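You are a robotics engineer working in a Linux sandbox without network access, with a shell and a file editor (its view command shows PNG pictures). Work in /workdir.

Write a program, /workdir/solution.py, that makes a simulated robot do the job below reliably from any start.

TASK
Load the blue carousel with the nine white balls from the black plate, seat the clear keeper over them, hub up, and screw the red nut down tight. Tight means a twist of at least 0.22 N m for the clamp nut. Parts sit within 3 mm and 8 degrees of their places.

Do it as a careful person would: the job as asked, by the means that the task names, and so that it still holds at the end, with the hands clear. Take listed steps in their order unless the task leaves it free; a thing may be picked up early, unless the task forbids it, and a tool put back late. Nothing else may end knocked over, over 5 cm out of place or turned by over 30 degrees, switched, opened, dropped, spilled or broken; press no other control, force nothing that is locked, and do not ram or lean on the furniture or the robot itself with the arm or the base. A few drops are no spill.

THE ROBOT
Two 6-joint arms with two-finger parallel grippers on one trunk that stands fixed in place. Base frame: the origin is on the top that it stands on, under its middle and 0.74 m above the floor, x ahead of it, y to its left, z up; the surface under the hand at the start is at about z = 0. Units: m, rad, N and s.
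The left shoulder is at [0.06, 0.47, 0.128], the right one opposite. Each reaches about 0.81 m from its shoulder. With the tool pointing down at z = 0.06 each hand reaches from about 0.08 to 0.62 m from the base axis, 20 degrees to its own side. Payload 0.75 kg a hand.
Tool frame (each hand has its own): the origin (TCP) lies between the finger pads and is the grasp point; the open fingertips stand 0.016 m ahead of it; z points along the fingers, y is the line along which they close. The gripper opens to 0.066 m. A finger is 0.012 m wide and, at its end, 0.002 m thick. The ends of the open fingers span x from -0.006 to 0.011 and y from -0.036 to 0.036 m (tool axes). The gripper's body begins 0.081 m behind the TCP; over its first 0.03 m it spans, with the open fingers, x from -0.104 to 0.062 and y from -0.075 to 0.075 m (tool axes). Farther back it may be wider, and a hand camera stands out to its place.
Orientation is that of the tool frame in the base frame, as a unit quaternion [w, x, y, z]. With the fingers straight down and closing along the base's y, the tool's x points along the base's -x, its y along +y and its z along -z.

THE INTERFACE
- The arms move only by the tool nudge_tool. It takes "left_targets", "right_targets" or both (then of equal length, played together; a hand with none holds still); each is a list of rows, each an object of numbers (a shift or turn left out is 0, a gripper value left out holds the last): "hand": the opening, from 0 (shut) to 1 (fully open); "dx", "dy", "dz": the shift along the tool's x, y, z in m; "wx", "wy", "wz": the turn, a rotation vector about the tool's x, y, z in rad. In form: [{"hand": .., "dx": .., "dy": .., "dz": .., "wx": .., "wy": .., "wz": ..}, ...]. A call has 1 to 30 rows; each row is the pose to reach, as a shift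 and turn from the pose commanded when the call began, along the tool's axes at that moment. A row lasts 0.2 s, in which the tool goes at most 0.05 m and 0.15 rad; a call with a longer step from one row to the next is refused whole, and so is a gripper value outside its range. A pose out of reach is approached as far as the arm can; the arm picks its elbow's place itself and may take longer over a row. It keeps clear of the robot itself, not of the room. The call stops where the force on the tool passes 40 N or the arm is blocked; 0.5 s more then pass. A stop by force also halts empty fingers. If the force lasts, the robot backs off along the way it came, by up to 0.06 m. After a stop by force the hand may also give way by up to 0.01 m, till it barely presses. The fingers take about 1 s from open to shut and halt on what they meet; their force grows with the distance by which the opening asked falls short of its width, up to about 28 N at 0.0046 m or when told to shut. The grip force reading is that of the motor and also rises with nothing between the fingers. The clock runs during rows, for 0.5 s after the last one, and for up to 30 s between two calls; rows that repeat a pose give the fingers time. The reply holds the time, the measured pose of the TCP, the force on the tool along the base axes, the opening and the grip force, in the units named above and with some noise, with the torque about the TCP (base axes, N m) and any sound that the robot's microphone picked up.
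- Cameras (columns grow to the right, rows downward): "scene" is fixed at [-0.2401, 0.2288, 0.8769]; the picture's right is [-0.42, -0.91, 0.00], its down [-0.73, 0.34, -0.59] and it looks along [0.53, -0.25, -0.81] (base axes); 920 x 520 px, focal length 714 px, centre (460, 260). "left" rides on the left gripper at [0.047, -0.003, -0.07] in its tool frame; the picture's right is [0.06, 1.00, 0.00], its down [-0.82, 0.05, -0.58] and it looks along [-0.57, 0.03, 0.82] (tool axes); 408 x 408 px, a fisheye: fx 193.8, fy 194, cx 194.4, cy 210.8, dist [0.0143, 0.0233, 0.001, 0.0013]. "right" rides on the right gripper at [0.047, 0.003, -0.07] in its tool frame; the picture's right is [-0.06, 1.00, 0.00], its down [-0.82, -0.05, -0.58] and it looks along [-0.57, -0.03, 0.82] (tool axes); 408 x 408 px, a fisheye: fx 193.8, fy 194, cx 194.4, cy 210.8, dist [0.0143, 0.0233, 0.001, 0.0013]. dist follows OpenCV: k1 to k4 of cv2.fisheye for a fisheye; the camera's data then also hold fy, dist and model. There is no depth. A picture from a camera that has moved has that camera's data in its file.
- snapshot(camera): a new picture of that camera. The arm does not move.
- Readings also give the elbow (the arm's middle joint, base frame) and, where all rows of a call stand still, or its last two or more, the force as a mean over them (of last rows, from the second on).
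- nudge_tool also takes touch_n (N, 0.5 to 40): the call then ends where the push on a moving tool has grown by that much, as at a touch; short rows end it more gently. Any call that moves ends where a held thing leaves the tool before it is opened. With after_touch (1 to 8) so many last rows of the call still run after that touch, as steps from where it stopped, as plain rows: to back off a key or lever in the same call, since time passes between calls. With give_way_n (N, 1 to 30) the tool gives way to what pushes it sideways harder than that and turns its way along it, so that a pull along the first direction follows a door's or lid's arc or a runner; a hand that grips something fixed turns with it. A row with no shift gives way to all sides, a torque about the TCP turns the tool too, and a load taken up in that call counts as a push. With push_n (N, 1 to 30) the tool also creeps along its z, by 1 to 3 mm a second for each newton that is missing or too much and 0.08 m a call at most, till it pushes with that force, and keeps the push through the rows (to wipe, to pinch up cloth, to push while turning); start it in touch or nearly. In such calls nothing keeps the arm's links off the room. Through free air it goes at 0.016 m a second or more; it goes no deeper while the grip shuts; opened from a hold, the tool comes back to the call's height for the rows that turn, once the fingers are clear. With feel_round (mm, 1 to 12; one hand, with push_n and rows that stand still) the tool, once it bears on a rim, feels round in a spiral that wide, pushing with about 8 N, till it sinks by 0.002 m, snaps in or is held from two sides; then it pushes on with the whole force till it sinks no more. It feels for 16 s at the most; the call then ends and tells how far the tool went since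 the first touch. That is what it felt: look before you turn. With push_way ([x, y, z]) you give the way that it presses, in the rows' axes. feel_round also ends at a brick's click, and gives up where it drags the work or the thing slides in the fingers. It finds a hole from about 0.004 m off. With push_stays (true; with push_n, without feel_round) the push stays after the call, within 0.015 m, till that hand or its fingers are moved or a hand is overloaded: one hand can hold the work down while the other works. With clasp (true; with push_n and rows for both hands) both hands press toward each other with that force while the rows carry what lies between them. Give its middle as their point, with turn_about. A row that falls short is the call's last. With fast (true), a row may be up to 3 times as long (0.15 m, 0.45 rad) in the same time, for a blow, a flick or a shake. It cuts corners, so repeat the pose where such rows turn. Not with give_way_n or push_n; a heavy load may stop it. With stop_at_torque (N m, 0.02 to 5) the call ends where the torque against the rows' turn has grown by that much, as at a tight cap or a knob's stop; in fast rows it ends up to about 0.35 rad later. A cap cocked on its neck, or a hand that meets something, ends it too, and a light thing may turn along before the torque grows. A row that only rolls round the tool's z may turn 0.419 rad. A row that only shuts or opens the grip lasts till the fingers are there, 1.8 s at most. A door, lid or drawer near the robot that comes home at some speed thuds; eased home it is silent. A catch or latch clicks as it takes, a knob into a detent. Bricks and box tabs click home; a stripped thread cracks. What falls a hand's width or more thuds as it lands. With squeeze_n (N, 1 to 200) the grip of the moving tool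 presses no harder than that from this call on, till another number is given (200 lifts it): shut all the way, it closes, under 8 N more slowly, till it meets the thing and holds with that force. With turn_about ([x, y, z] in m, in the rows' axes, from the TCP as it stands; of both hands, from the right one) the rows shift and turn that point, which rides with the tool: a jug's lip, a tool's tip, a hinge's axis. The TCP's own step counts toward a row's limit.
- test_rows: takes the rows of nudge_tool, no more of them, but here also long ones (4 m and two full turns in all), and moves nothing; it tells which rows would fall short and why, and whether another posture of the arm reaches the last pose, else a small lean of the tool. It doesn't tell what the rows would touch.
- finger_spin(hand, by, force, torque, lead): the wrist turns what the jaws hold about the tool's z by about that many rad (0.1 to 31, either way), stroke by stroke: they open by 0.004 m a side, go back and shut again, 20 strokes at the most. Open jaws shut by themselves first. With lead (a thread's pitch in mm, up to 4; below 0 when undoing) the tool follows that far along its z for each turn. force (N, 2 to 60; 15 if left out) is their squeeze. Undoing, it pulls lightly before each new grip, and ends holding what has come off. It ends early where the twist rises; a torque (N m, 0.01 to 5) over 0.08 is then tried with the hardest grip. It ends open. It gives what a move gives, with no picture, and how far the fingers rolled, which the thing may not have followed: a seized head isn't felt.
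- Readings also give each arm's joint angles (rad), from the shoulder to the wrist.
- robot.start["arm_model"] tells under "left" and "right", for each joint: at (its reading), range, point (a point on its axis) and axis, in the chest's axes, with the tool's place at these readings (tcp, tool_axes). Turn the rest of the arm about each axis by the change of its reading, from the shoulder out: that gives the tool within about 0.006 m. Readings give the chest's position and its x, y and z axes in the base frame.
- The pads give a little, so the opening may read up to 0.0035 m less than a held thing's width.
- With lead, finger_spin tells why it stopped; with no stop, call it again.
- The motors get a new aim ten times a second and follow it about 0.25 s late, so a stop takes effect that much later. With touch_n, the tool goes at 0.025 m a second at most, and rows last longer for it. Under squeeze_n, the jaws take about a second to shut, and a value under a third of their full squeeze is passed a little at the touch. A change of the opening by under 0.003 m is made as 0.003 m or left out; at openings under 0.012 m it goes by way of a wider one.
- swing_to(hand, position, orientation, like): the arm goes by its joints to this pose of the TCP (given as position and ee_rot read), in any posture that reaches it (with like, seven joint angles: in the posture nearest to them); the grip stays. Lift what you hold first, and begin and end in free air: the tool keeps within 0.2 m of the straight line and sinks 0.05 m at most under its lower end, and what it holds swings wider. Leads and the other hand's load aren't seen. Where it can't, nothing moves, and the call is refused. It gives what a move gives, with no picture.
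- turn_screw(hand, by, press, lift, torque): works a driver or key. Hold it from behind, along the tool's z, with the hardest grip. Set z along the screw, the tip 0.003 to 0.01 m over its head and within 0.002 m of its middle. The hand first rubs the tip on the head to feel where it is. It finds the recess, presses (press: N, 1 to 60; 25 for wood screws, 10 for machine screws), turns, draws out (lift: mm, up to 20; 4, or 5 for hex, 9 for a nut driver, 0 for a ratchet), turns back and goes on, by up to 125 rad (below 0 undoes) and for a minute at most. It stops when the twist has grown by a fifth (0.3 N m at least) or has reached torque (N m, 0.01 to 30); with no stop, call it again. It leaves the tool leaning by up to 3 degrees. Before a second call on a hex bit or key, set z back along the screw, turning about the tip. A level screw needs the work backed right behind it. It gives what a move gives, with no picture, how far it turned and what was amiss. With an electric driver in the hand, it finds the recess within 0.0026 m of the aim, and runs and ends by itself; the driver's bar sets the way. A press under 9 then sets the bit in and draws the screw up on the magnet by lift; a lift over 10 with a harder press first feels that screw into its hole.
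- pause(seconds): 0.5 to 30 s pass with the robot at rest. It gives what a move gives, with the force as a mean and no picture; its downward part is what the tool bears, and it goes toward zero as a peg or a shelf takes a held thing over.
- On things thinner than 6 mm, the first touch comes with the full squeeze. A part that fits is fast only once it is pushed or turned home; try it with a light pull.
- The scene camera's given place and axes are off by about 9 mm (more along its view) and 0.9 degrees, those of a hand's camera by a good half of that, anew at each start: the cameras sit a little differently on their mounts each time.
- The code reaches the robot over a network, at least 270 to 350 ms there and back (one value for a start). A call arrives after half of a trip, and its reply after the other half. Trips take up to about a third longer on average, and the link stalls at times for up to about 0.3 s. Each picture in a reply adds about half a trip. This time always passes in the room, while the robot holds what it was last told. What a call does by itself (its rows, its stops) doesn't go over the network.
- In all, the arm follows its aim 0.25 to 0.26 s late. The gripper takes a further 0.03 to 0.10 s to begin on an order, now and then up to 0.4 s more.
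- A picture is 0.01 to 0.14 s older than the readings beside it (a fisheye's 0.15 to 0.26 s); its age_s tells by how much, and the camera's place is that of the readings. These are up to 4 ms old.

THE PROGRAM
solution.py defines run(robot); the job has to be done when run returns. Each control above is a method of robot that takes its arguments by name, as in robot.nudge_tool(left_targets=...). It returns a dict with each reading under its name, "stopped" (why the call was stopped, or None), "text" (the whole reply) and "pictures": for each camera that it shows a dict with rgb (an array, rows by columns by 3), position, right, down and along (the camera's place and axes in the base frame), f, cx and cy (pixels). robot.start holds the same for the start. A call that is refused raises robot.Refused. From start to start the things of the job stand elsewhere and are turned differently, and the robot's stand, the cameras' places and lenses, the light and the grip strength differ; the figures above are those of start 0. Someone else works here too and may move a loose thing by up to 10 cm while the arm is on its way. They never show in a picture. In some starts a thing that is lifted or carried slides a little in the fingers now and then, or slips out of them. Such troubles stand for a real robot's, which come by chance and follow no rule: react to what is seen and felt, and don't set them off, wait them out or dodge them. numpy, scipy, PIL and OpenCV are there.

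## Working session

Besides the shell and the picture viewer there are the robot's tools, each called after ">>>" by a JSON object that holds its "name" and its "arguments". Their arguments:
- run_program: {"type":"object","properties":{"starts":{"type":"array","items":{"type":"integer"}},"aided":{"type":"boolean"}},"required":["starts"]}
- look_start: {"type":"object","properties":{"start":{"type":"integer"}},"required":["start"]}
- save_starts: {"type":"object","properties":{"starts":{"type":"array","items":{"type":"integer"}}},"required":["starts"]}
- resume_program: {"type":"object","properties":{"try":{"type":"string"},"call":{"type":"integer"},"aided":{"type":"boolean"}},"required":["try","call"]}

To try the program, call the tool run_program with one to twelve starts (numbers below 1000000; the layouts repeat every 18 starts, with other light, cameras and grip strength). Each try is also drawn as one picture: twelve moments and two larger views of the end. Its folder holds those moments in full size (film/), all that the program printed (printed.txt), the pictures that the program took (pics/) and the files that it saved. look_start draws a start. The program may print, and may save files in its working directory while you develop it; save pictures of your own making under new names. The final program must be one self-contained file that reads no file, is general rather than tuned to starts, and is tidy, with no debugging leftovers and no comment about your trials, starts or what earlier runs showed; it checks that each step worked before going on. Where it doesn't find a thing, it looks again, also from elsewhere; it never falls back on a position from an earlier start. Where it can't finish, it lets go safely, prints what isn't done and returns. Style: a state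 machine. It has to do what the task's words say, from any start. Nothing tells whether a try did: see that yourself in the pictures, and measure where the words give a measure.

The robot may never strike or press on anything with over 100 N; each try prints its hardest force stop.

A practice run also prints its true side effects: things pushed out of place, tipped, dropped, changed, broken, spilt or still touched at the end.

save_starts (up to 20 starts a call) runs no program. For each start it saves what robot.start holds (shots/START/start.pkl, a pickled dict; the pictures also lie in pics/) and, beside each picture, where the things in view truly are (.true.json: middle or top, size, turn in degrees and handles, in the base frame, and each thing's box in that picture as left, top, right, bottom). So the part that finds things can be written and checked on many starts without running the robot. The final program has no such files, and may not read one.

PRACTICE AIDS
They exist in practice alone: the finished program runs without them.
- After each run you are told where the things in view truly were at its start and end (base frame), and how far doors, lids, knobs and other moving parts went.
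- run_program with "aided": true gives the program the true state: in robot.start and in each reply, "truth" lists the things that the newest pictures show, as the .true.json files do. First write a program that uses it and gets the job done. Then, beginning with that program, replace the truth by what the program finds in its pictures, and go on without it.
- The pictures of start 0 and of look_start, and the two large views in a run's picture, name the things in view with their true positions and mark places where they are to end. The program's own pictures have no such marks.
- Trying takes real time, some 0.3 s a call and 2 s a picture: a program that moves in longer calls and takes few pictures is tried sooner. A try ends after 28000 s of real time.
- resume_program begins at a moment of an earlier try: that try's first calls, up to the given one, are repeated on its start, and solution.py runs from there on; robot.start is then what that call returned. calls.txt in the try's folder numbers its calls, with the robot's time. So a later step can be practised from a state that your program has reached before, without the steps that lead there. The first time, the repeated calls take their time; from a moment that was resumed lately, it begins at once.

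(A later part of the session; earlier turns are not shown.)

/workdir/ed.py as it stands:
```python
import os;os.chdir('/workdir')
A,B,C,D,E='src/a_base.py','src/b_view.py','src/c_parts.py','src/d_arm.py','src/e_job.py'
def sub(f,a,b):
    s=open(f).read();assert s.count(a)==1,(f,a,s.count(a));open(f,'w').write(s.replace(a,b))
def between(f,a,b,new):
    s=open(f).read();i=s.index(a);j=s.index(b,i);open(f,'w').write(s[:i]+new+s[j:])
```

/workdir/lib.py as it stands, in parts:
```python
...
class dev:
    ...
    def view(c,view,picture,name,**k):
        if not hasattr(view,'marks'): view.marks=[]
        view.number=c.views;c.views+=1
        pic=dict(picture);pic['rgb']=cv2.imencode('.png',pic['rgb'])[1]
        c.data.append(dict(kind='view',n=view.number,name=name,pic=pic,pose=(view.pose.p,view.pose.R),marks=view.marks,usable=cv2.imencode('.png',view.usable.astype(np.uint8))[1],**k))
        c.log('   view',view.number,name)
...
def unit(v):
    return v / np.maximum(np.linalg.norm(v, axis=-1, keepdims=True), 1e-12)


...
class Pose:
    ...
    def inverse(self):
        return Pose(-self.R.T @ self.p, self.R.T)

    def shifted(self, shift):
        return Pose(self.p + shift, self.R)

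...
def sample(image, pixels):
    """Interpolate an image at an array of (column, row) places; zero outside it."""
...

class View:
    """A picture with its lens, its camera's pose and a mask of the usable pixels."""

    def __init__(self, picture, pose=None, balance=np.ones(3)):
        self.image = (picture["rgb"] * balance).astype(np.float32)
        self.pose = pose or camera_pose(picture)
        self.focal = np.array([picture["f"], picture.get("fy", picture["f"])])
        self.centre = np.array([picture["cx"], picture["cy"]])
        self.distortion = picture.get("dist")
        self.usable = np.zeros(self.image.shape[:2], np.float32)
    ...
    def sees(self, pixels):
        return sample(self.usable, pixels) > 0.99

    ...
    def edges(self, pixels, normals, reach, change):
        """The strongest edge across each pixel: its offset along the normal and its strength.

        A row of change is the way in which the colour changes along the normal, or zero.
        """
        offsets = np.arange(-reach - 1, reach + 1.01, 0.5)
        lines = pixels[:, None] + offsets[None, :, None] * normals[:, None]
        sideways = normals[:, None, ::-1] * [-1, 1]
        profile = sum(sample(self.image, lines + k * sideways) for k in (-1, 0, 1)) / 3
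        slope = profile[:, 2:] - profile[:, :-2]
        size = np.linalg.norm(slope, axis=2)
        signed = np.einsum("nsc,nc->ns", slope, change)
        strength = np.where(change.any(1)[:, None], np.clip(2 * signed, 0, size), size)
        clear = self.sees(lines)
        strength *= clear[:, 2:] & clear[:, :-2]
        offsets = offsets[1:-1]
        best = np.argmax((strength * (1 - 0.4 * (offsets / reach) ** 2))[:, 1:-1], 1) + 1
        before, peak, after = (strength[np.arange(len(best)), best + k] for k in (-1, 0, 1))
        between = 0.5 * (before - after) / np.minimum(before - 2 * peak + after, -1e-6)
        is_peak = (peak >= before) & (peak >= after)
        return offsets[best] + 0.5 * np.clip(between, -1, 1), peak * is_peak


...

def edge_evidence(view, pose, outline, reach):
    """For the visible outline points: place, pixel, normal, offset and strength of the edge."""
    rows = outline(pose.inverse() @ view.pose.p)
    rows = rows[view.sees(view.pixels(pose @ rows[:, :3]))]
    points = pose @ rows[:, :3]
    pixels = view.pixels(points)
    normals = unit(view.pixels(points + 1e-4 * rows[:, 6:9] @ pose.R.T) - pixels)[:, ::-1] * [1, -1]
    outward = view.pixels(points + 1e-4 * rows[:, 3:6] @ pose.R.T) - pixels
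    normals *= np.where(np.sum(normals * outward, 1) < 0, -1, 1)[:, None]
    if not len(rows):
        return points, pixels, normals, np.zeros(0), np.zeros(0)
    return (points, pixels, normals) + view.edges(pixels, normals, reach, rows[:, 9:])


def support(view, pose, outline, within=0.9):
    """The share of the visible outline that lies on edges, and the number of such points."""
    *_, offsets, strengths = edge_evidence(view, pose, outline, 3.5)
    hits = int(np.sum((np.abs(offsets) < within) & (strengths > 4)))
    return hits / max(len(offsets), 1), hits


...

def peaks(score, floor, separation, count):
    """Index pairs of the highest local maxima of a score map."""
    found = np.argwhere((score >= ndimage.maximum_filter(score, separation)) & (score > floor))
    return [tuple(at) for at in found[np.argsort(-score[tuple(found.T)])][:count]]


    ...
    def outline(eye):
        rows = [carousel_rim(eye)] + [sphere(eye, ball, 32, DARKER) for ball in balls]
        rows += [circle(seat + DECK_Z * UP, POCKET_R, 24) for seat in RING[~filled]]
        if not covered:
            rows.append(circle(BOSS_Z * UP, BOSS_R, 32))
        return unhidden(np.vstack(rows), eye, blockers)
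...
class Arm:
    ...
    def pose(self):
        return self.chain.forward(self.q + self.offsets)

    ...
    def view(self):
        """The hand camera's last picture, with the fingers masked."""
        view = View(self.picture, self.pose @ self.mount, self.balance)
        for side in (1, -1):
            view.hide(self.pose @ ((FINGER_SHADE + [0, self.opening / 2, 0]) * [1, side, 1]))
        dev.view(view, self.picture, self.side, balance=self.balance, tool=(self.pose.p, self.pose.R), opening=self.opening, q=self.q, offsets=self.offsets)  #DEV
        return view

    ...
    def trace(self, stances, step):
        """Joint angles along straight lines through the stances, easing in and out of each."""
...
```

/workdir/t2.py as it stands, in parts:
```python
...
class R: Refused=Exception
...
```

View /workdir/pics/a.png

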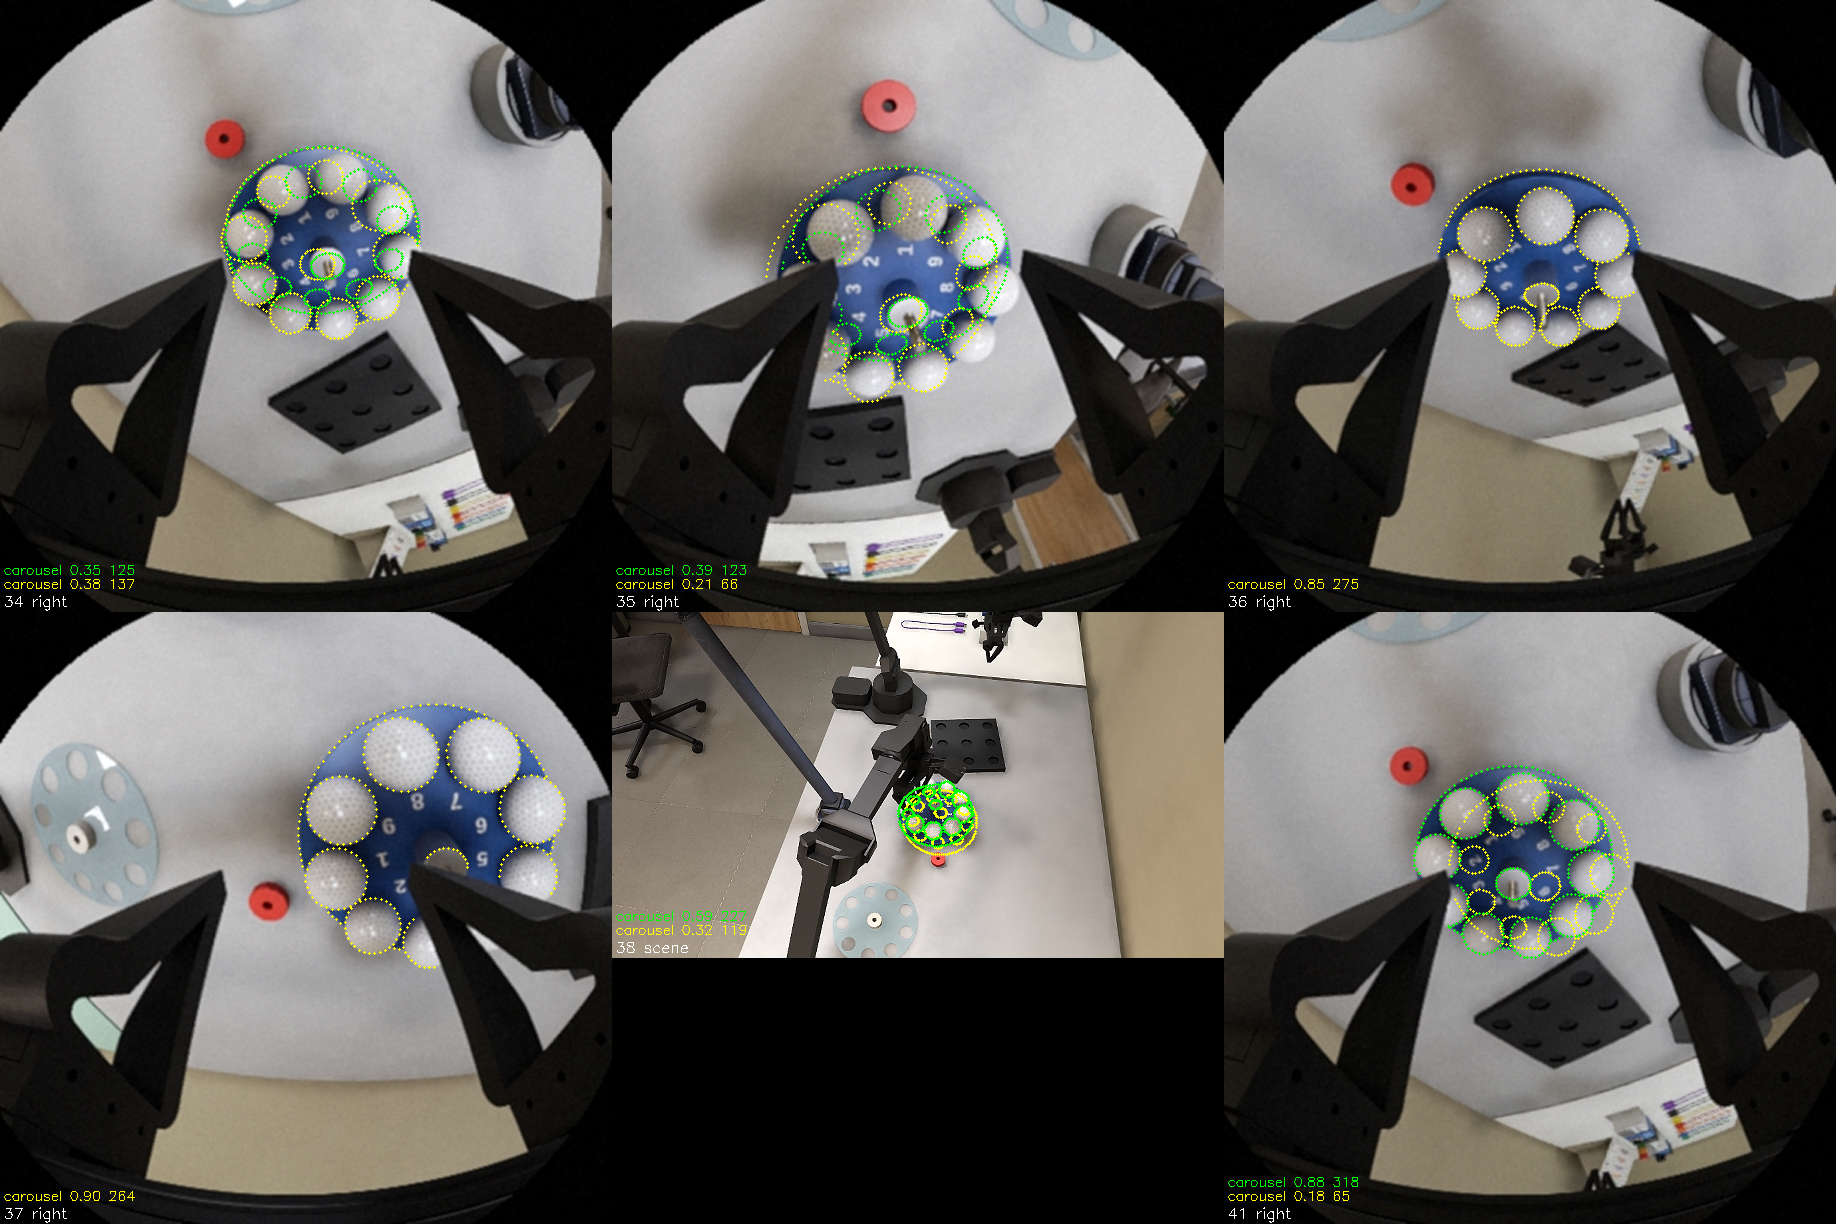

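```bash
cd /workdir && sed -n '518,556p' runs/007_start16/log.txt | cut -c1-420; echo; sed -n '/STATE fetch_nut/,$p' runs/007_start11/log.txt | cut -c1-230 | head -150
```

```text
STATE check_keeper right [1 1 1 1 1 1 1 1 1]
  #197 t=483.5 r nudge_tool {'right_targets': 22} at [ 0.2341  0.021   0.1867 -0.8208  0.1831 -0.0295] w 0.0515 g 0.0 q3 1.0700 F [ 0.1 -1.   3.2] Tz -0.0400  
  #198 t=487.3 r nudge_tool {'right_targets': 15} at [ 0.2379  0.0213  0.1608 -1.6003  0.1462 -0.0016] w 0.0515 g 0.1 q3 1.0800 F [-2.8 -6.6 -5.1] Tz 0.0200  
   off [ 0.0757  0.0767 -0.7255 -0.3191 -3.6874  2.8018]
   view 63 right
      fit carousel 0.15 51
  #200 t=489.8 r nudge_tool {'right_targets': 6} at [ 0.2381  0.0174  0.192  -1.6002  0.1519 -0.0046] w 0.0515 g 0.0 q3 1.0100 F [ 5.2 13.2  4.2] Tz 0.0000  
   off [ 0.4443  0.6892  0.8101 -0.1986  1.9688 -0.184 ]
   view 64 right
      fit carousel 0.21 73
  #202 t=492.0 r nudge_tool {'right_targets': 7} at [ 0.2226  0.0039  0.2496 -1.7774  0.1522 -0.0336] w 0.0515 g 0.1 q3 0.9000 F [ 0.  -0.9 -7. ] Tz 0.0000  
TROUBLE the right arm was stopped: out of reach
STATE check_keeper right [1 1 1 1 1 1 1 1 1]
  #203 t=493.0 r swing_to {} at [ 0.2225  0.0049  0.2502 -1.7774  0.1563 -0.0355] w 0.0515 g 0.0 q3 0.8900 F [ 7.2 15.7  7.2] Tz 0.0500  
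  #204 t=495.6 r nudge_tool {'right_targets': 9} at [ 0.2493  0.023   0.1612 -1.3981  0.1459  0.0248] w 0.0515 g 0.0 q3 1.0200 F [ 0.4  1.1 -2.5] Tz 0.0100  
   off [-0.5012  0.9173 -0.2877  1.9473 -1.9668 -0.7023]
   view 65 right
      fit carousel 0.15 51
  #206 t=498.4 r nudge_tool {'right_targets': 7} at [ 0.2379  0.0178  0.1947 -1.5988  0.1574 -0.0075] w 0.0515 g 0.1 q3 1.0000 F [ 5.6 13.8  5.6] Tz 0.0100  
   off [ 0.2428  0.9949  3.5159  1.2481  7.4286 -3.0733]
   view 66 right
      fit carousel 0.18 64
  #208 t=500.5 r nudge_tool {'right_targets': 7} at [ 0.2233  0.0049  0.2453 -1.7757  0.1438 -0.0325] w 0.0515 g 0.1 q3 0.8900 F [ 0.2  1.  -6.4] Tz 0.0400  
TROUBLE the right arm was stopped: out of reach
STATE check_keeper right [1 1 1 1 1 1 1 1 1]
  #209 t=501.6 r swing_to {} at [ 0.223   0.0049  0.2458 -1.7729  0.1454 -0.0311] w 0.0515 g 0.1 q3 0.8900 F [2.6 8.8 4.9] Tz -0.0100  
  #210 t=504.2 r nudge_tool {'right_targets': 9} at [ 0.2482  0.0209  0.1621 -1.3952  0.1484  0.028 ] w 0.0515 g 0.1 q3 1.0400 F [-1.1 -0.1 -1.1] Tz -0.0300  
   off [-1.5725 -1.2203  0.5926  4.8247  0.5471  2.5351]
   view 67 right
      fit carousel 0.13 46
  #212 t=507.0 r nudge_tool {'right_targets': 7} at [ 0.2368  0.0168  0.1902 -1.5959  0.1434 -0.004 ] w 0.0515 g 0.1 q3 1.0100 F [-0.9  0.6 -3.5] Tz -0.0100  
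   off [-0.8437  0.069  -0.9867  4.1374 -6.5622  0.372 ]
   view 68 right
      fit carousel 0.15 52
  #214 t=509.1 r nudge_tool {'right_targets': 7} at [ 0.2232  0.0052  0.2453 -1.7757  0.1497 -0.0304] w 0.0515 g 0.0 q3 0.9000 F [ 1.6  2.  -6.1] Tz 0.0300  
TROUBLE the right arm was stopped: out of reach
STATE check_keeper right [1 1 1 1 1 1 1 1 1]
  #215 t=510.1 r swing_to {} at [ 0.2234  0.0056  0.2458 -1.7757  0.154  -0.0295] w 0.0515 g 0.1 q3 0.9000 F [ 3.3 13.8  8.2] Tz 0.0400  
  #216 t=512.8 r nudge_tool {'right_targets': 9} at [ 0.249   0.0218  0.1613 -1.4065  0.1473  0.0257] w 0.0515 g 0.1 q3 1.0300 F [-0.2 -1.1 -2.9] Tz -0.0100  

STATE fetch_nut right [1 1 1 1 1 1 1 1 1]
   view 39 scene
      fit nut 0.96 81
  #139 t=358.6 r nudge_tool {'right_targets': 13} at [ 0.4825 -0.0908  0.1238  0.7017  0.0947 -0.1141] w 0.0525 g 0.0 q3 0.8600 F [2.9 2.3 0.1] Tz -0.0100  
   off [ 1.5089  1.1775 -1.18    1.6703 -1.9109  0.6354]
   view 40 right
      fit nut 0.95 80
  #141 t=361.6 r nudge_tool {'right_targets': 7} at [ 0.4764 -0.0898  0.0601  0.7012  0.1022 -0.1193] w 0.0525 g 0.0 q3 1.0700 F [-2.5 -2.8 -1.2] Tz -0.0100  
   off [ 0.2004  1.3328  2.9532  1.2478  5.5957 -4.5871]
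   view 41 right
      fit nut 0.99 83
  #143 t=364.8 r nudge_tool {'right_targets': 8} at [ 0.4763 -0.091   0.017   0.7003  0.0988 -0.1154] w 0.0525 g 0.0 q3 1.1300 F [9.  7.7 0.1] Tz 0.0500  
   off [ 0.5141  0.2274 -0.6438  0.2648  2.161  -0.6481]
  #144 t=366.3 r nudge_tool {'right_targets': 1} at [ 0.4762 -0.0911  0.017   0.7003  0.0988 -0.1154] w 0.0330 g 23.3 q3 1.1300 F [ 3.2  2.1 -0.1] Tz 0.0100  
STATE start_nut right [1 1 1 1 1 1 1 1 1]
  #145 t=370.9 r nudge_tool {'right_targets': 18} at [ 0.3295  0.0017  0.1245  0.9619  0.1261 -0.0839] w 0.0330 g 23.2 q3 1.0700 F [ 0.6  1.4 -1. ] Tz 0.0300  
     TRUTH clamp nut ([0.322, 0.005, 0.115], 175.0, 0)
   off [ 0.5442 -0.9658 -0.5072 -1.8039  1.0341 -0.0595]
   view 42 right
      fit again 0.93
held [ 3.7725  0.4878 19.2436] [-0.0061  0.153 ] at [  0.1571   0.1394 105.8595] [-0.002  -0.0005]
      fit carousel 0.48 115
  #147 t=377.0 r nudge_tool {'right_targets': 22} at [ 0.3197 -0.04    0.1507 -1.0338  0.1443 -0.0467] w 0.0330 g 23.1 q3 1.2600 F [ 8.9 14.6  1.5] Tz 0.0700  
     TRUTH clamp nut ([0.312, -0.03, 0.142], 60.0, 16)
  #148 t=380.9 r nudge_tool {'right_targets': 15} at [ 0.3154 -0.0563  0.1604 -1.8064  0.1446 -0.0356] w 0.0330 g 22.7 q3 1.3200 F [ 1.3  1.6 -1.4] Tz 0.0700  
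     TRUTH clamp nut ([0.311, -0.046, 0.152], 15.0, 17)
   off [ 0.5768 -0.0956 -1.3475 -6.3552 -1.4866 -1.5281]
   view 43 right
      fit again 0.79
held [ 3.9334  0.4667 19.0823] [-0.0066  0.1567] at [-11.9667 -50.3756 143.495 ] [ 0.2988 -0.0669]
      fit carousel 0.47 135
      fit carousel 0.19 59
  #150 t=383.8 r nudge_tool {'right_targets': 6} at [ 0.3136 -0.0606  0.1914 -1.8005  0.1469 -0.0359] w 0.0330 g 22.8 q3 1.2500 F [-3.8 -3.3 -4.7] Tz -0.0400  
     TRUTH clamp nut ([0.308, -0.05, 0.183], 16.0, 17)
   off [-0.2281  0.0031 -0.0335 -0.4869  0.8046 -1.8147]
   view 44 right
      fit again 0.79
held [ 3.8763  0.4672 19.1305] [-0.0072  0.158 ] at [-14.3294 -55.0245 173.9901] [ 0.3002 -0.0634]
      fit carousel 0.37 112
      fit carousel 0.20 59
  #152 t=389.8 r nudge_tool {'right_targets': 22} at [ 0.3089 -0.0441  0.2342  0.1469  0.224  -0.1009] w 0.0330 g 23.2 q3 1.1600 F [ 1.2  1.  -5.8] Tz -0.0400  
     TRUTH clamp nut ([0.3, -0.037, 0.225], 130.0, 12)
  #153 t=394.1 r nudge_tool {'right_targets': 17} at [ 0.3087 -0.0356  0.258   1.102   0.2664 -0.138 ] w 0.0330 g 23.8 q3 1.0900 F [ 5.9 10.1  6.2] Tz 0.0000  
     TRUTH clamp nut ([0.301, -0.031, 0.248], -177.0, 8)
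   off [-0.0572  0.8095  0.3491  1.9601 -0.9232 -1.874 ]
   view 45 right
      fit again 0.82
held [ 3.8827  0.4515 19.1074] [-0.0054  0.1544] at [-18.8344 -34.6717 239.4121] [ 0.1278 -0.0734]
      fit carousel 0.51 170
      fit carousel 0.49 163
carousel [ 0.3285  0.0021 -0.0014] -0.1468 [0.0046 0.0032] [1 1 1 1 1 1 1 1 1]
  #155 t=397.7 r nudge_tool {'right_targets': 10} at [ 0.3285  0.0017  0.124   0.9664  0.1269 -0.0808] w 0.0330 g 23.0 q3 1.0700 F [-2.2 -2.8 -4. ] Tz -0.0500  
     TRUTH clamp nut ([0.321, 0.005, 0.114], 175.0, 0)
   off [-0.9965 -0.8241 -0.9543  2.9559 -2.9737  2.8742]
   view 46 right
      fit again 0.96
held [ 3.9409  0.4362 19.0773] [-0.0074  0.1564] at [ -1.0078   0.0134 105.9202] [-0.0044  0.0012]
      fit carousel 0.50 120
  #157 t=403.7 r nudge_tool {'right_targets': 22} at [ 0.3199 -0.04    0.1513 -1.0336  0.1478 -0.0484] w 0.0325 g 22.8 q3 1.2600 F [ 9.9 15.4  1.8] Tz 0.0900  
     TRUTH clamp nut ([0.313, -0.03, 0.142], 52.0, 16)
  #158 t=407.6 r nudge_tool {'right_targets': 15} at [ 0.3156 -0.057   0.1609 -1.8021  0.1457 -0.0339] w 0.0325 g 22.6 q3 1.3200 F [-0.2 -0.2 -0.9] Tz 0.0500  
     TRUTH clamp nut ([0.311, -0.047, 0.152], 8.0, 17)
   off [ 0.7213 -0.7276 -0.5906 -2.0581 -0.3323  0.2008]
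   view 47 right
      fit again 0.82
held [ 3.9008  0.4386 19.4263] [-0.0057  0.1601] at [-12.087  -50.8998 143.932 ] [ 0.3019 -0.0676]
      fit carousel 0.45 129
      fit carousel 0.23 71
  #160 t=410.4 r nudge_tool {'right_targets': 6} at [ 0.3137 -0.0599  0.1919 -1.8005  0.1497 -0.0361] w 0.0325 g 23.0 q3 1.2500 F [-0.3 -0.5 -2.3] Tz -0.0600  
     TRUTH clamp nut ([0.309, -0.05, 0.183], 8.0, 17)
   off [-0.1993  0.8083  0.7455 -0.5384  3.6214 -2.0193]
   view 48 right
      fit again 0.90
held [ 3.9268  0.5041 19.398 ] [-0.0077  0.1616] at [-13.4271 -54.026  174.822 ] [ 0.307 -0.065]
      fit carousel 0.39 116
      fit carousel 0.15 49
  #162 t=416.4 r nudge_tool {'right_targets': 22} at [ 0.3105 -0.0431  0.2364  0.1425  0.2299 -0.1027] w 0.0325 g 23.1 q3 1.1400 F [ 1.2  1.  -7. ] Tz -0.0500  
     TRUTH clamp nut ([0.301, -0.036, 0.227], 121.0, 12)
  #163 t=420.7 r nudge_tool {'right_targets': 17} at [ 0.3085 -0.0364  0.2577  1.1035  0.2694 -0.1383] w 0.0325 g 23.0 q3 1.1000 F [-1.5 -1.2 -3.4] Tz -0.0300  
     TRUTH clamp nut ([0.302, -0.031, 0.248], 175.0, 8)
   off [-0.3209  0.1826  0.3286  3.4935  2.0385 -2.2145]
   view 49 right
      fit again 0.87
held [ 3.877   0.4468 19.4364] [-0.0046  0.1552] at [-18.7964 -35.1687 239.1713] [ 0.1291 -0.0719]
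      fit carousel 0.53 179
      fit carousel 0.53 179
carousel [ 0.3285  0.0022 -0.0017] -0.1499 [0.0017 0.0045] [1 1 1 1 1 1 1 1 1]
  #165 t=424.3 r nudge_tool {'right_targets': 10} at [ 0.3305  0.003   0.1241  0.9639  0.1331 -0.0841] w 0.0325 g 22.8 q3 1.0700 F [-0.4 -2.  -1.7] Tz 0.0100  
     TRUTH clamp nut ([0.323, 0.006, 0.114], 167.0, 0)
   off [ 1.0565  0.3882 -0.9444  0.326   3.0706  0.6831]
   view 50 right
      fit again 0.96
held [ 3.929   0.4855 19.4202] [-0.0075  0.1541] at [  1.2362   1.4331 105.8623] [ 0.0033 -0.0033]
      fit carousel 0.50 121
carousel [ 0.3272  0.0024 -0.0001] -0.1502 [0.0083 0.0003] [1 1 1 1 1 1 1 1 1]
  #167 t=427.0 r nudge_tool {'right_targets': 6} at [ 0.3281  0.0031  0.107   0.9631  0.1306 -0.0785] w 0.0325 g 22.5 q3 1.1100 F [-2.6 -4.7 -2.5] Tz -0.0100  
     TRUTH clamp nut ([0.321, 0.006, 0.097], 167.0, 0)
   off [-0.1323  0.3036 -0.6399 -0.1958 -0.2126  3.2953]
  #168 t=429.3 r nudge_tool {'right_targets': 7} at [ 0.3282  0.0028  0.0948  0.9643  0.132  -0.0796] w 0.0325 g 23.0 q3 1.1400 F [-1.8 -1.1 -1.5] Tz -0.0100  
     TRUTH clamp nut ([0.322, 0.006, 0.085], 167.0, 0)
   off [-0.0405 -0.0237  1.1904  0.9915  1.1673  2.218 ]
   view 51 right
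      fit again 0.94
held [ 3.8591  0.4409 19.4744] [-0.0075  0.1517] at [ 0.3339  0.9693 74.8387] [ 0.0033 -0.0008]
  #170 t=431.1 r nudge_tool {'right_targets': 1} at [ 0.3282  0.0029  0.0949  0.9643  0.132  -0.0796] w 0.0514 g 0.0 q3 1.1400 F [-1.5 -1.3 -0.9] Tz -0.0100  
     TRUTH clamp nut ([0.321, 0.005, 0.081], 166.0, 0)
STATE check_nut right [1 1 1 1 1 1 1 1 1]
  #171 t=437.2 r nudge_tool {'right_targets': 26} at [ 0.3599 -0.4694  0.221  -0.0022  0.0011 -0.0031] w 0.0514 g 0.0 q3 1.8100 F [ 3.5 -0.3  1.2] Tz 0.0200  
   off [-0.1373  0.513   0.9691 -2.2324  1.095  -3.1297]
  #172 t=440.9 l nudge_tool {'left_targets': 14} at [ 0.3299  0.1965  0.1818  1.196  -0.1082 -0.0275] w 0.0529 g 0.1 q3 1.6800 F [-6.7  6.9 -2.1] Tz -0.0300  
  #173 t=444.2 l nudge_tool {'left_targets': 12} at [ 0.3146  0.0617  0.1633  1.7981 -0.1478 -0.0348] w 0.0529 g 0.0 q3 1.3300 F [ 2.4 -5.1  4. ] Tz -0.0100  
   off [ 0.9795  0.8473  0.6149 -1.9402 -1.6867 -0.6755]
   view 52 left
      fit carousel 0.18 62
  #175 t=446.9 l nudge_tool {'left_targets': 6} at [ 0.3128  0.0643  0.1884  1.7994 -0.1439 -0.0304] w 0.0529 g 0.1 q3 1.2700 F [ 5.1 -9.4  3.4] Tz -0.0300  
   off [ 0.2093 -0.8577 -3.9716 -0.569   2.1765  3.7139]
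   view 53 left
      fit carousel 0.18 64
  #177 t=452.9 l nudge_tool {'left_targets': 22} at [ 0.3089  0.05    0.2332 -0.1397 -0.2151 -0.0957] w 0.0529 g 0.1 q3 1.1700 F [ 1.3 -1.3 -6.2] Tz 0.0100  
  #178 t=457.2 l nudge_tool {'left_targets': 17} at [ 0.3077  0.0404  0.2583 -1.1027 -0.2665 -0.1348] w 0.0529 g 0.1 q3 1.1100 F [ 5.9 -9.6  6.5] Tz -0.0100  
   off [ 0.1237 -0.6746 -0.3111 -2.7029  0.8168  1.2722]
   view 54 left
      fit carousel 0.53 195
carousel [ 0.3276  0.0099 -0.0012] -0.1341 [-0.0046 -0.0008] [1 1 1 1 1 1 1 1 1]
      fit again 0.80
STATE run_down left [1 1 1 1 1 1 1 1 1]
  #180 t=459.2 l nudge_tool {'left_targets': 1} at [ 0.3078  0.0399  0.2568 -1.1028 -0.2666 -0.1348] w 0.0460 g 0.0 q3 1.1100 F [  5.6 -11.    7.8] Tz -0.0100  
  #181 t=464.2 l nudge_tool {'left_targets': 21} at [ 0.324   0.0167  0.1478  0.832  -0.0396 -0.0216] w 0.0460 g 0.0 q3 0.9700 F [-8.7 15.8 -4.3] Tz -0.0400  
  #182 t=467.3 l nudge_tool {'left_targets': 11} at [0.3266 0.0102 0.1265 1.2491 0.0037 0.0008] w 0.0460 g 0.0 q3 0.9000 F [-8.7 14.3 -3.7] Tz -0.0100  
   off [-1.3786  0.7349  1.494  -2.807   3.7446  0.8057]
   view 55 left
      fit again 0.98
nut [0.3268 0.011  0.0713] [-0.0008  0.0011  0.0725]
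  #184 t=470.1 l nudge_tool {'left_targets': 7} at [0.3279 0.0129 0.0911 1.2571 0.0025 0.0026] w 0.0460 g 0.0 q3 1.0100 F [-2.8  4.2 -2.5] Tz -0.0400  
   off [ 1.1723  1.9032 -0.1806  5.2011  2.548   2.5727]
  #185 t=472.0 l nudge_tool {'left_targets': 5} at [ 0.3286  0.0106  0.0901  1.2543 -0.004  -0.002 ] w 0.0460 g 0.0 q3 1.0100 F [ 6.1 -9.2  1. ] Tz 0.0000  
   off [ 1.8002 -0.3962 -1.1838  2.3386 -3.9893 -2.0367]
  #186 t=473.9 l nudge_tool {'left_targets': 5} at [ 0.3273  0.0111  0.0888  1.2542  0.0004 -0.0014] w 0.0460 g 0.1 q3 1.0100 F [  4.1 -10.    0.9] Tz -0.0700  
   off [ 0.497   0.0938 -2.4731  2.2864  0.3996 -1.3914]
   view 56 left
      fit again 0.90
nut [0.3264 0.0114 0.0715] [-0.0012  0.0015  0.0727]
  #188 t=476.3 l nudge_tool {'left_targets': 5} at [0.3256 0.0126 0.0893 1.2543 0.0097 0.0027] w 0.0460 g 0.0 q3 1.0100 F [-0.6  0.7 -1.3] Tz -0.0400  
   off [-0.8544  1.1749 -2.2195  2.3843  9.7079  2.6993]
  #189 t=478.2 l nudge_tool {'left_targets': 5} at [ 0.3267  0.01    0.0912  1.2544 -0.0024 -0.0009] w 0.0460 g 0.0 q3 1.0100 F [ 1.  -3.5 -1.4] Tz -0.0200  
   off [ 0.2777 -1.4258 -0.3431  2.4096 -2.3932 -0.938 ]
  #190 t=480.1 l nudge_tool {'left_targets': 5} at [0.3268 0.0111 0.0908 1.2544 0.0009 0.0014] w 0.0460 g 0.1 q3 1.0100 F [ 3.9 -6.6  0.3] Tz -0.0100  
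   off [ 0.3603 -0.3185 -0.7402  2.4194  0.8914  1.3829]
  #191 t=485.6 l nudge_tool {'left_targets': 17, 'stop_at_torque': 0.12} at [ 0.3264  0.0102  0.0904 -1.9433 -0.001  -0.0023] w 0.0328 g 23.5 q3 1.0100 F [  7.7 -15.    2.2] Tz 0.0500  
     text: left joints allow a turn about the tool's z of: [2.094, -4.014]
```

```bash
cd /workdir && cp -r src src_007 && cat > /tmp/e1.py <<'EOF'
from ed import *
between(B,'''        slope = profile[:, 2:] - profile[:, :-2]
''','''        clear = self.sees(lines)
''','''        strength = edge_strength(profile[:, 2:] - profile[:, :-2], change[:, None])
''')
sub(B,'''        """The strongest edge across each pixel: its offset along the normal and its strength.

        A row of change is the way in which the colour changes along the normal, or zero.
        """
''','''        """The strongest edge across each pixel: its offset along the normal and its strength."""
''')
sub(B,'''class View:
''','''def edge_strength(slope, change):
    """The size of a colour step, as far as it goes the way of change (any way if that is zero)."""
    size = np.linalg.norm(slope, axis=-1)
    return np.where(change.any(-1), np.clip(2 * np.sum(slope * change, -1), 0, size), size)


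class View:
''')
between(B,'def edge_evidence','def support','''def trace(view, pose, rows):
    """For rows of an outline: their places, their pixels and their outward normals in the picture."""
    points = pose @ rows[:, :3]
    pixels = view.pixels(points)
    outward, along = (view.pixels(points + 1e-4 * rows[:, k:k + 3] @ pose.R.T) - pixels for k in (3, 6))
    normals = unit(along)[:, ::-1] * [1, -1]
    return points, pixels, normals * np.where(np.sum(normals * outward, 1) < 0, -1, 1)[:, None]


def edge_evidence(view, pose, outline, reach):
    """For the visible outline points: place, pixel, normal, offset and strength of the edge."""
    rows = outline(pose.inverse() @ view.pose.p)
    rows = rows[view.sees(view.pixels(pose @ rows[:, :3]))]
    points, pixels, normals = trace(view, pose, rows)
    if not len(rows):
        return points, pixels, normals, np.zeros(0), np.zeros(0)
    return (points, pixels, normals) + view.edges(pixels, normals, reach, rows[:, 9:])


''')
sub(B,'''def peaks(score''','''def placements(view, guesses, outline, span):
    """The guessed poses, each shifted level to where its outline meets most edges; the best first."""
    blurred = cv2.GaussianBlur(view.image, (0, 0), 1.2)
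    step = 3 * np.linalg.norm(guesses[0].p - view.pose.p) / view.focal[0]
    ticks = step * np.arange(-round(span / step), round(span / step) + 1)
    shifts = np.stack(np.meshgrid(ticks, ticks, [0.0]), -1).reshape(-1, 3)
    scored = []
    for guess in guesses:
        rows = outline(guess.inverse() @ view.pose.p)
        rows = rows[::len(rows) // 140 + 1]
        points, _, normals = trace(view, guess, rows)
        pixels = view.pixels(points + shifts[:, None])
        outside, inside = pixels + 2 * normals, pixels - 2 * normals
        strength = edge_strength(sample(blurred, outside) - sample(blurred, inside), rows[:, 9:])
        score = np.mean(np.tanh(strength / 25) * (view.sees(outside) & view.sees(inside)), 1)
        scored.append((score.max(), guess.shifted(shifts[score.argmax()])))
    return [pose for _, pose in sorted(scored, key=lambda entry: -entry[0])]


def peaks(score''')
EOF
python3 /tmp/e1.py && sed -n 1,200p t1.py; cat t2.py
```

```text
from tools import *; from lib import *; import time,sys
ims=[]
for i in range(18):
    s=pickle.load(open(f'shots/{i}/start.pkl','rb'));T={t['name']:np.array(t['centre']) for t in json.load(open(f'shots/{i}/pics/000_scene.true.json'))['things']}
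    for cam in ('scene','left','right'):
        p=s['pictures'][cam];t0=time.time();b=colour_balance(p);v=View(p,None,b);sp=standing(0.03,0.015) if cam=='scene' else standing(0.08,0.02);m=''
        if cam!='scene':
            q=s[cam+'_ee_rot'];tool=Pose(s[cam+'_position'],Rotation.from_quat(q,scalar_first=True).as_matrix());nom=tool.inverse()@camera_pose(p)
            mt=find_mount(p,nom,s[cam+'_gripper_width']);m='nomount' if mt is None else ((mt.p-nom.p)*1000).round(1)
            if mt: v.pose=tool@mt
            for sd in (1,-1): v.hide((v.pose@(mt or nom).inverse())@((FINGER_SHADE+[0,0.033,0])*[1,sd,1]))
        c=find_carousel(v,sp);k=find_keeper(v,sp);n=find_nut(v,sp);B=find_balls(v,0.04)
        f=lambda x,name:'   -   ' if x is None else f'{flat_distance(x.p,T[name])*1000:7.1f}'
        print(i,cam,b.round(2),f(c and c[0],'scan carousel'),f(k,'ball keeper'),f(n,'clamp nut'),len(B),m,round(time.time()-t0,1))
        if i in (1,4,14): ims.append(overlay(v.image.clip(0,255),v.marks,1.5 if cam!='scene' else 0.8,v.usable))
mont(ims,'pics/a.png',3,0.85)
from tools import *; from lib import *; import time
class R: Refused=Exception
for i in range(18):
    R.start=s=pickle.load(open(f'shots/{i}/start.pkl','rb'));TT=json.load(open(f'shots/{i}/pics/000_scene.true.json'))['things'];T={t['name']:np.array(t['centre']) for t in TT}
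    j=Job(R);v=View(s['pictures']['scene'],None,j.scene_balance);f=find_carousel(v,standing(0.03,0.015));j.note_carousel(Pose.upright(T['scan carousel']*[1,1,0],f[0].yaw),f[1])
    t0=time.time();j.note_balls(v,0.03);n=len(j.loose);t1=time.time()
    j.loose=[np.array(t['centre']) for t in TT if t['name']=='sample ball'];out=''
    for k in range(25):
        m=j.next_move()
        if m is None: break
        arm,ball,p=m;j.arm=arm;src=j.pocket_of(ball)
        c0,s0=j.ball_stance(arm,ball,j.balls(),PICK_OPENING if src is None else POCKET_OPENING)
        j.forget_ball(ball);c,st=j.ball_stance(arm,j.seats()[p],j.balls(),POCKET_OPENING);j.filled[p]=True
        out+=f" {arm.side[0].upper()}{'' if src is None else src}({c0:.0f})>{p}({c:.0f},{np.hypot(*st[4:]):.2f})"
    print(i,n,f[1].sum(),j.filled.sum(),k,out,round(t1-t0,1),round((time.time()-t1)/k,2))
    print('     ',[(a.side[0],np.round(j.part_stance(a,P,Pose(T[nm]*[1,1,0]))[0],1),j.part_stance(a,P,Pose(T[nm]*[1,1,0]))[1][3:].round(2).tolist()) for a in j.arms[1:] for P,nm in ((KEEPER,'ball keeper'),(NUT,'clamp nut')) if nm in T],[a.strain(j.nut_stances(0.0,j.carousel.p+0.07*UP)).round(1) for a in j.arms])
```

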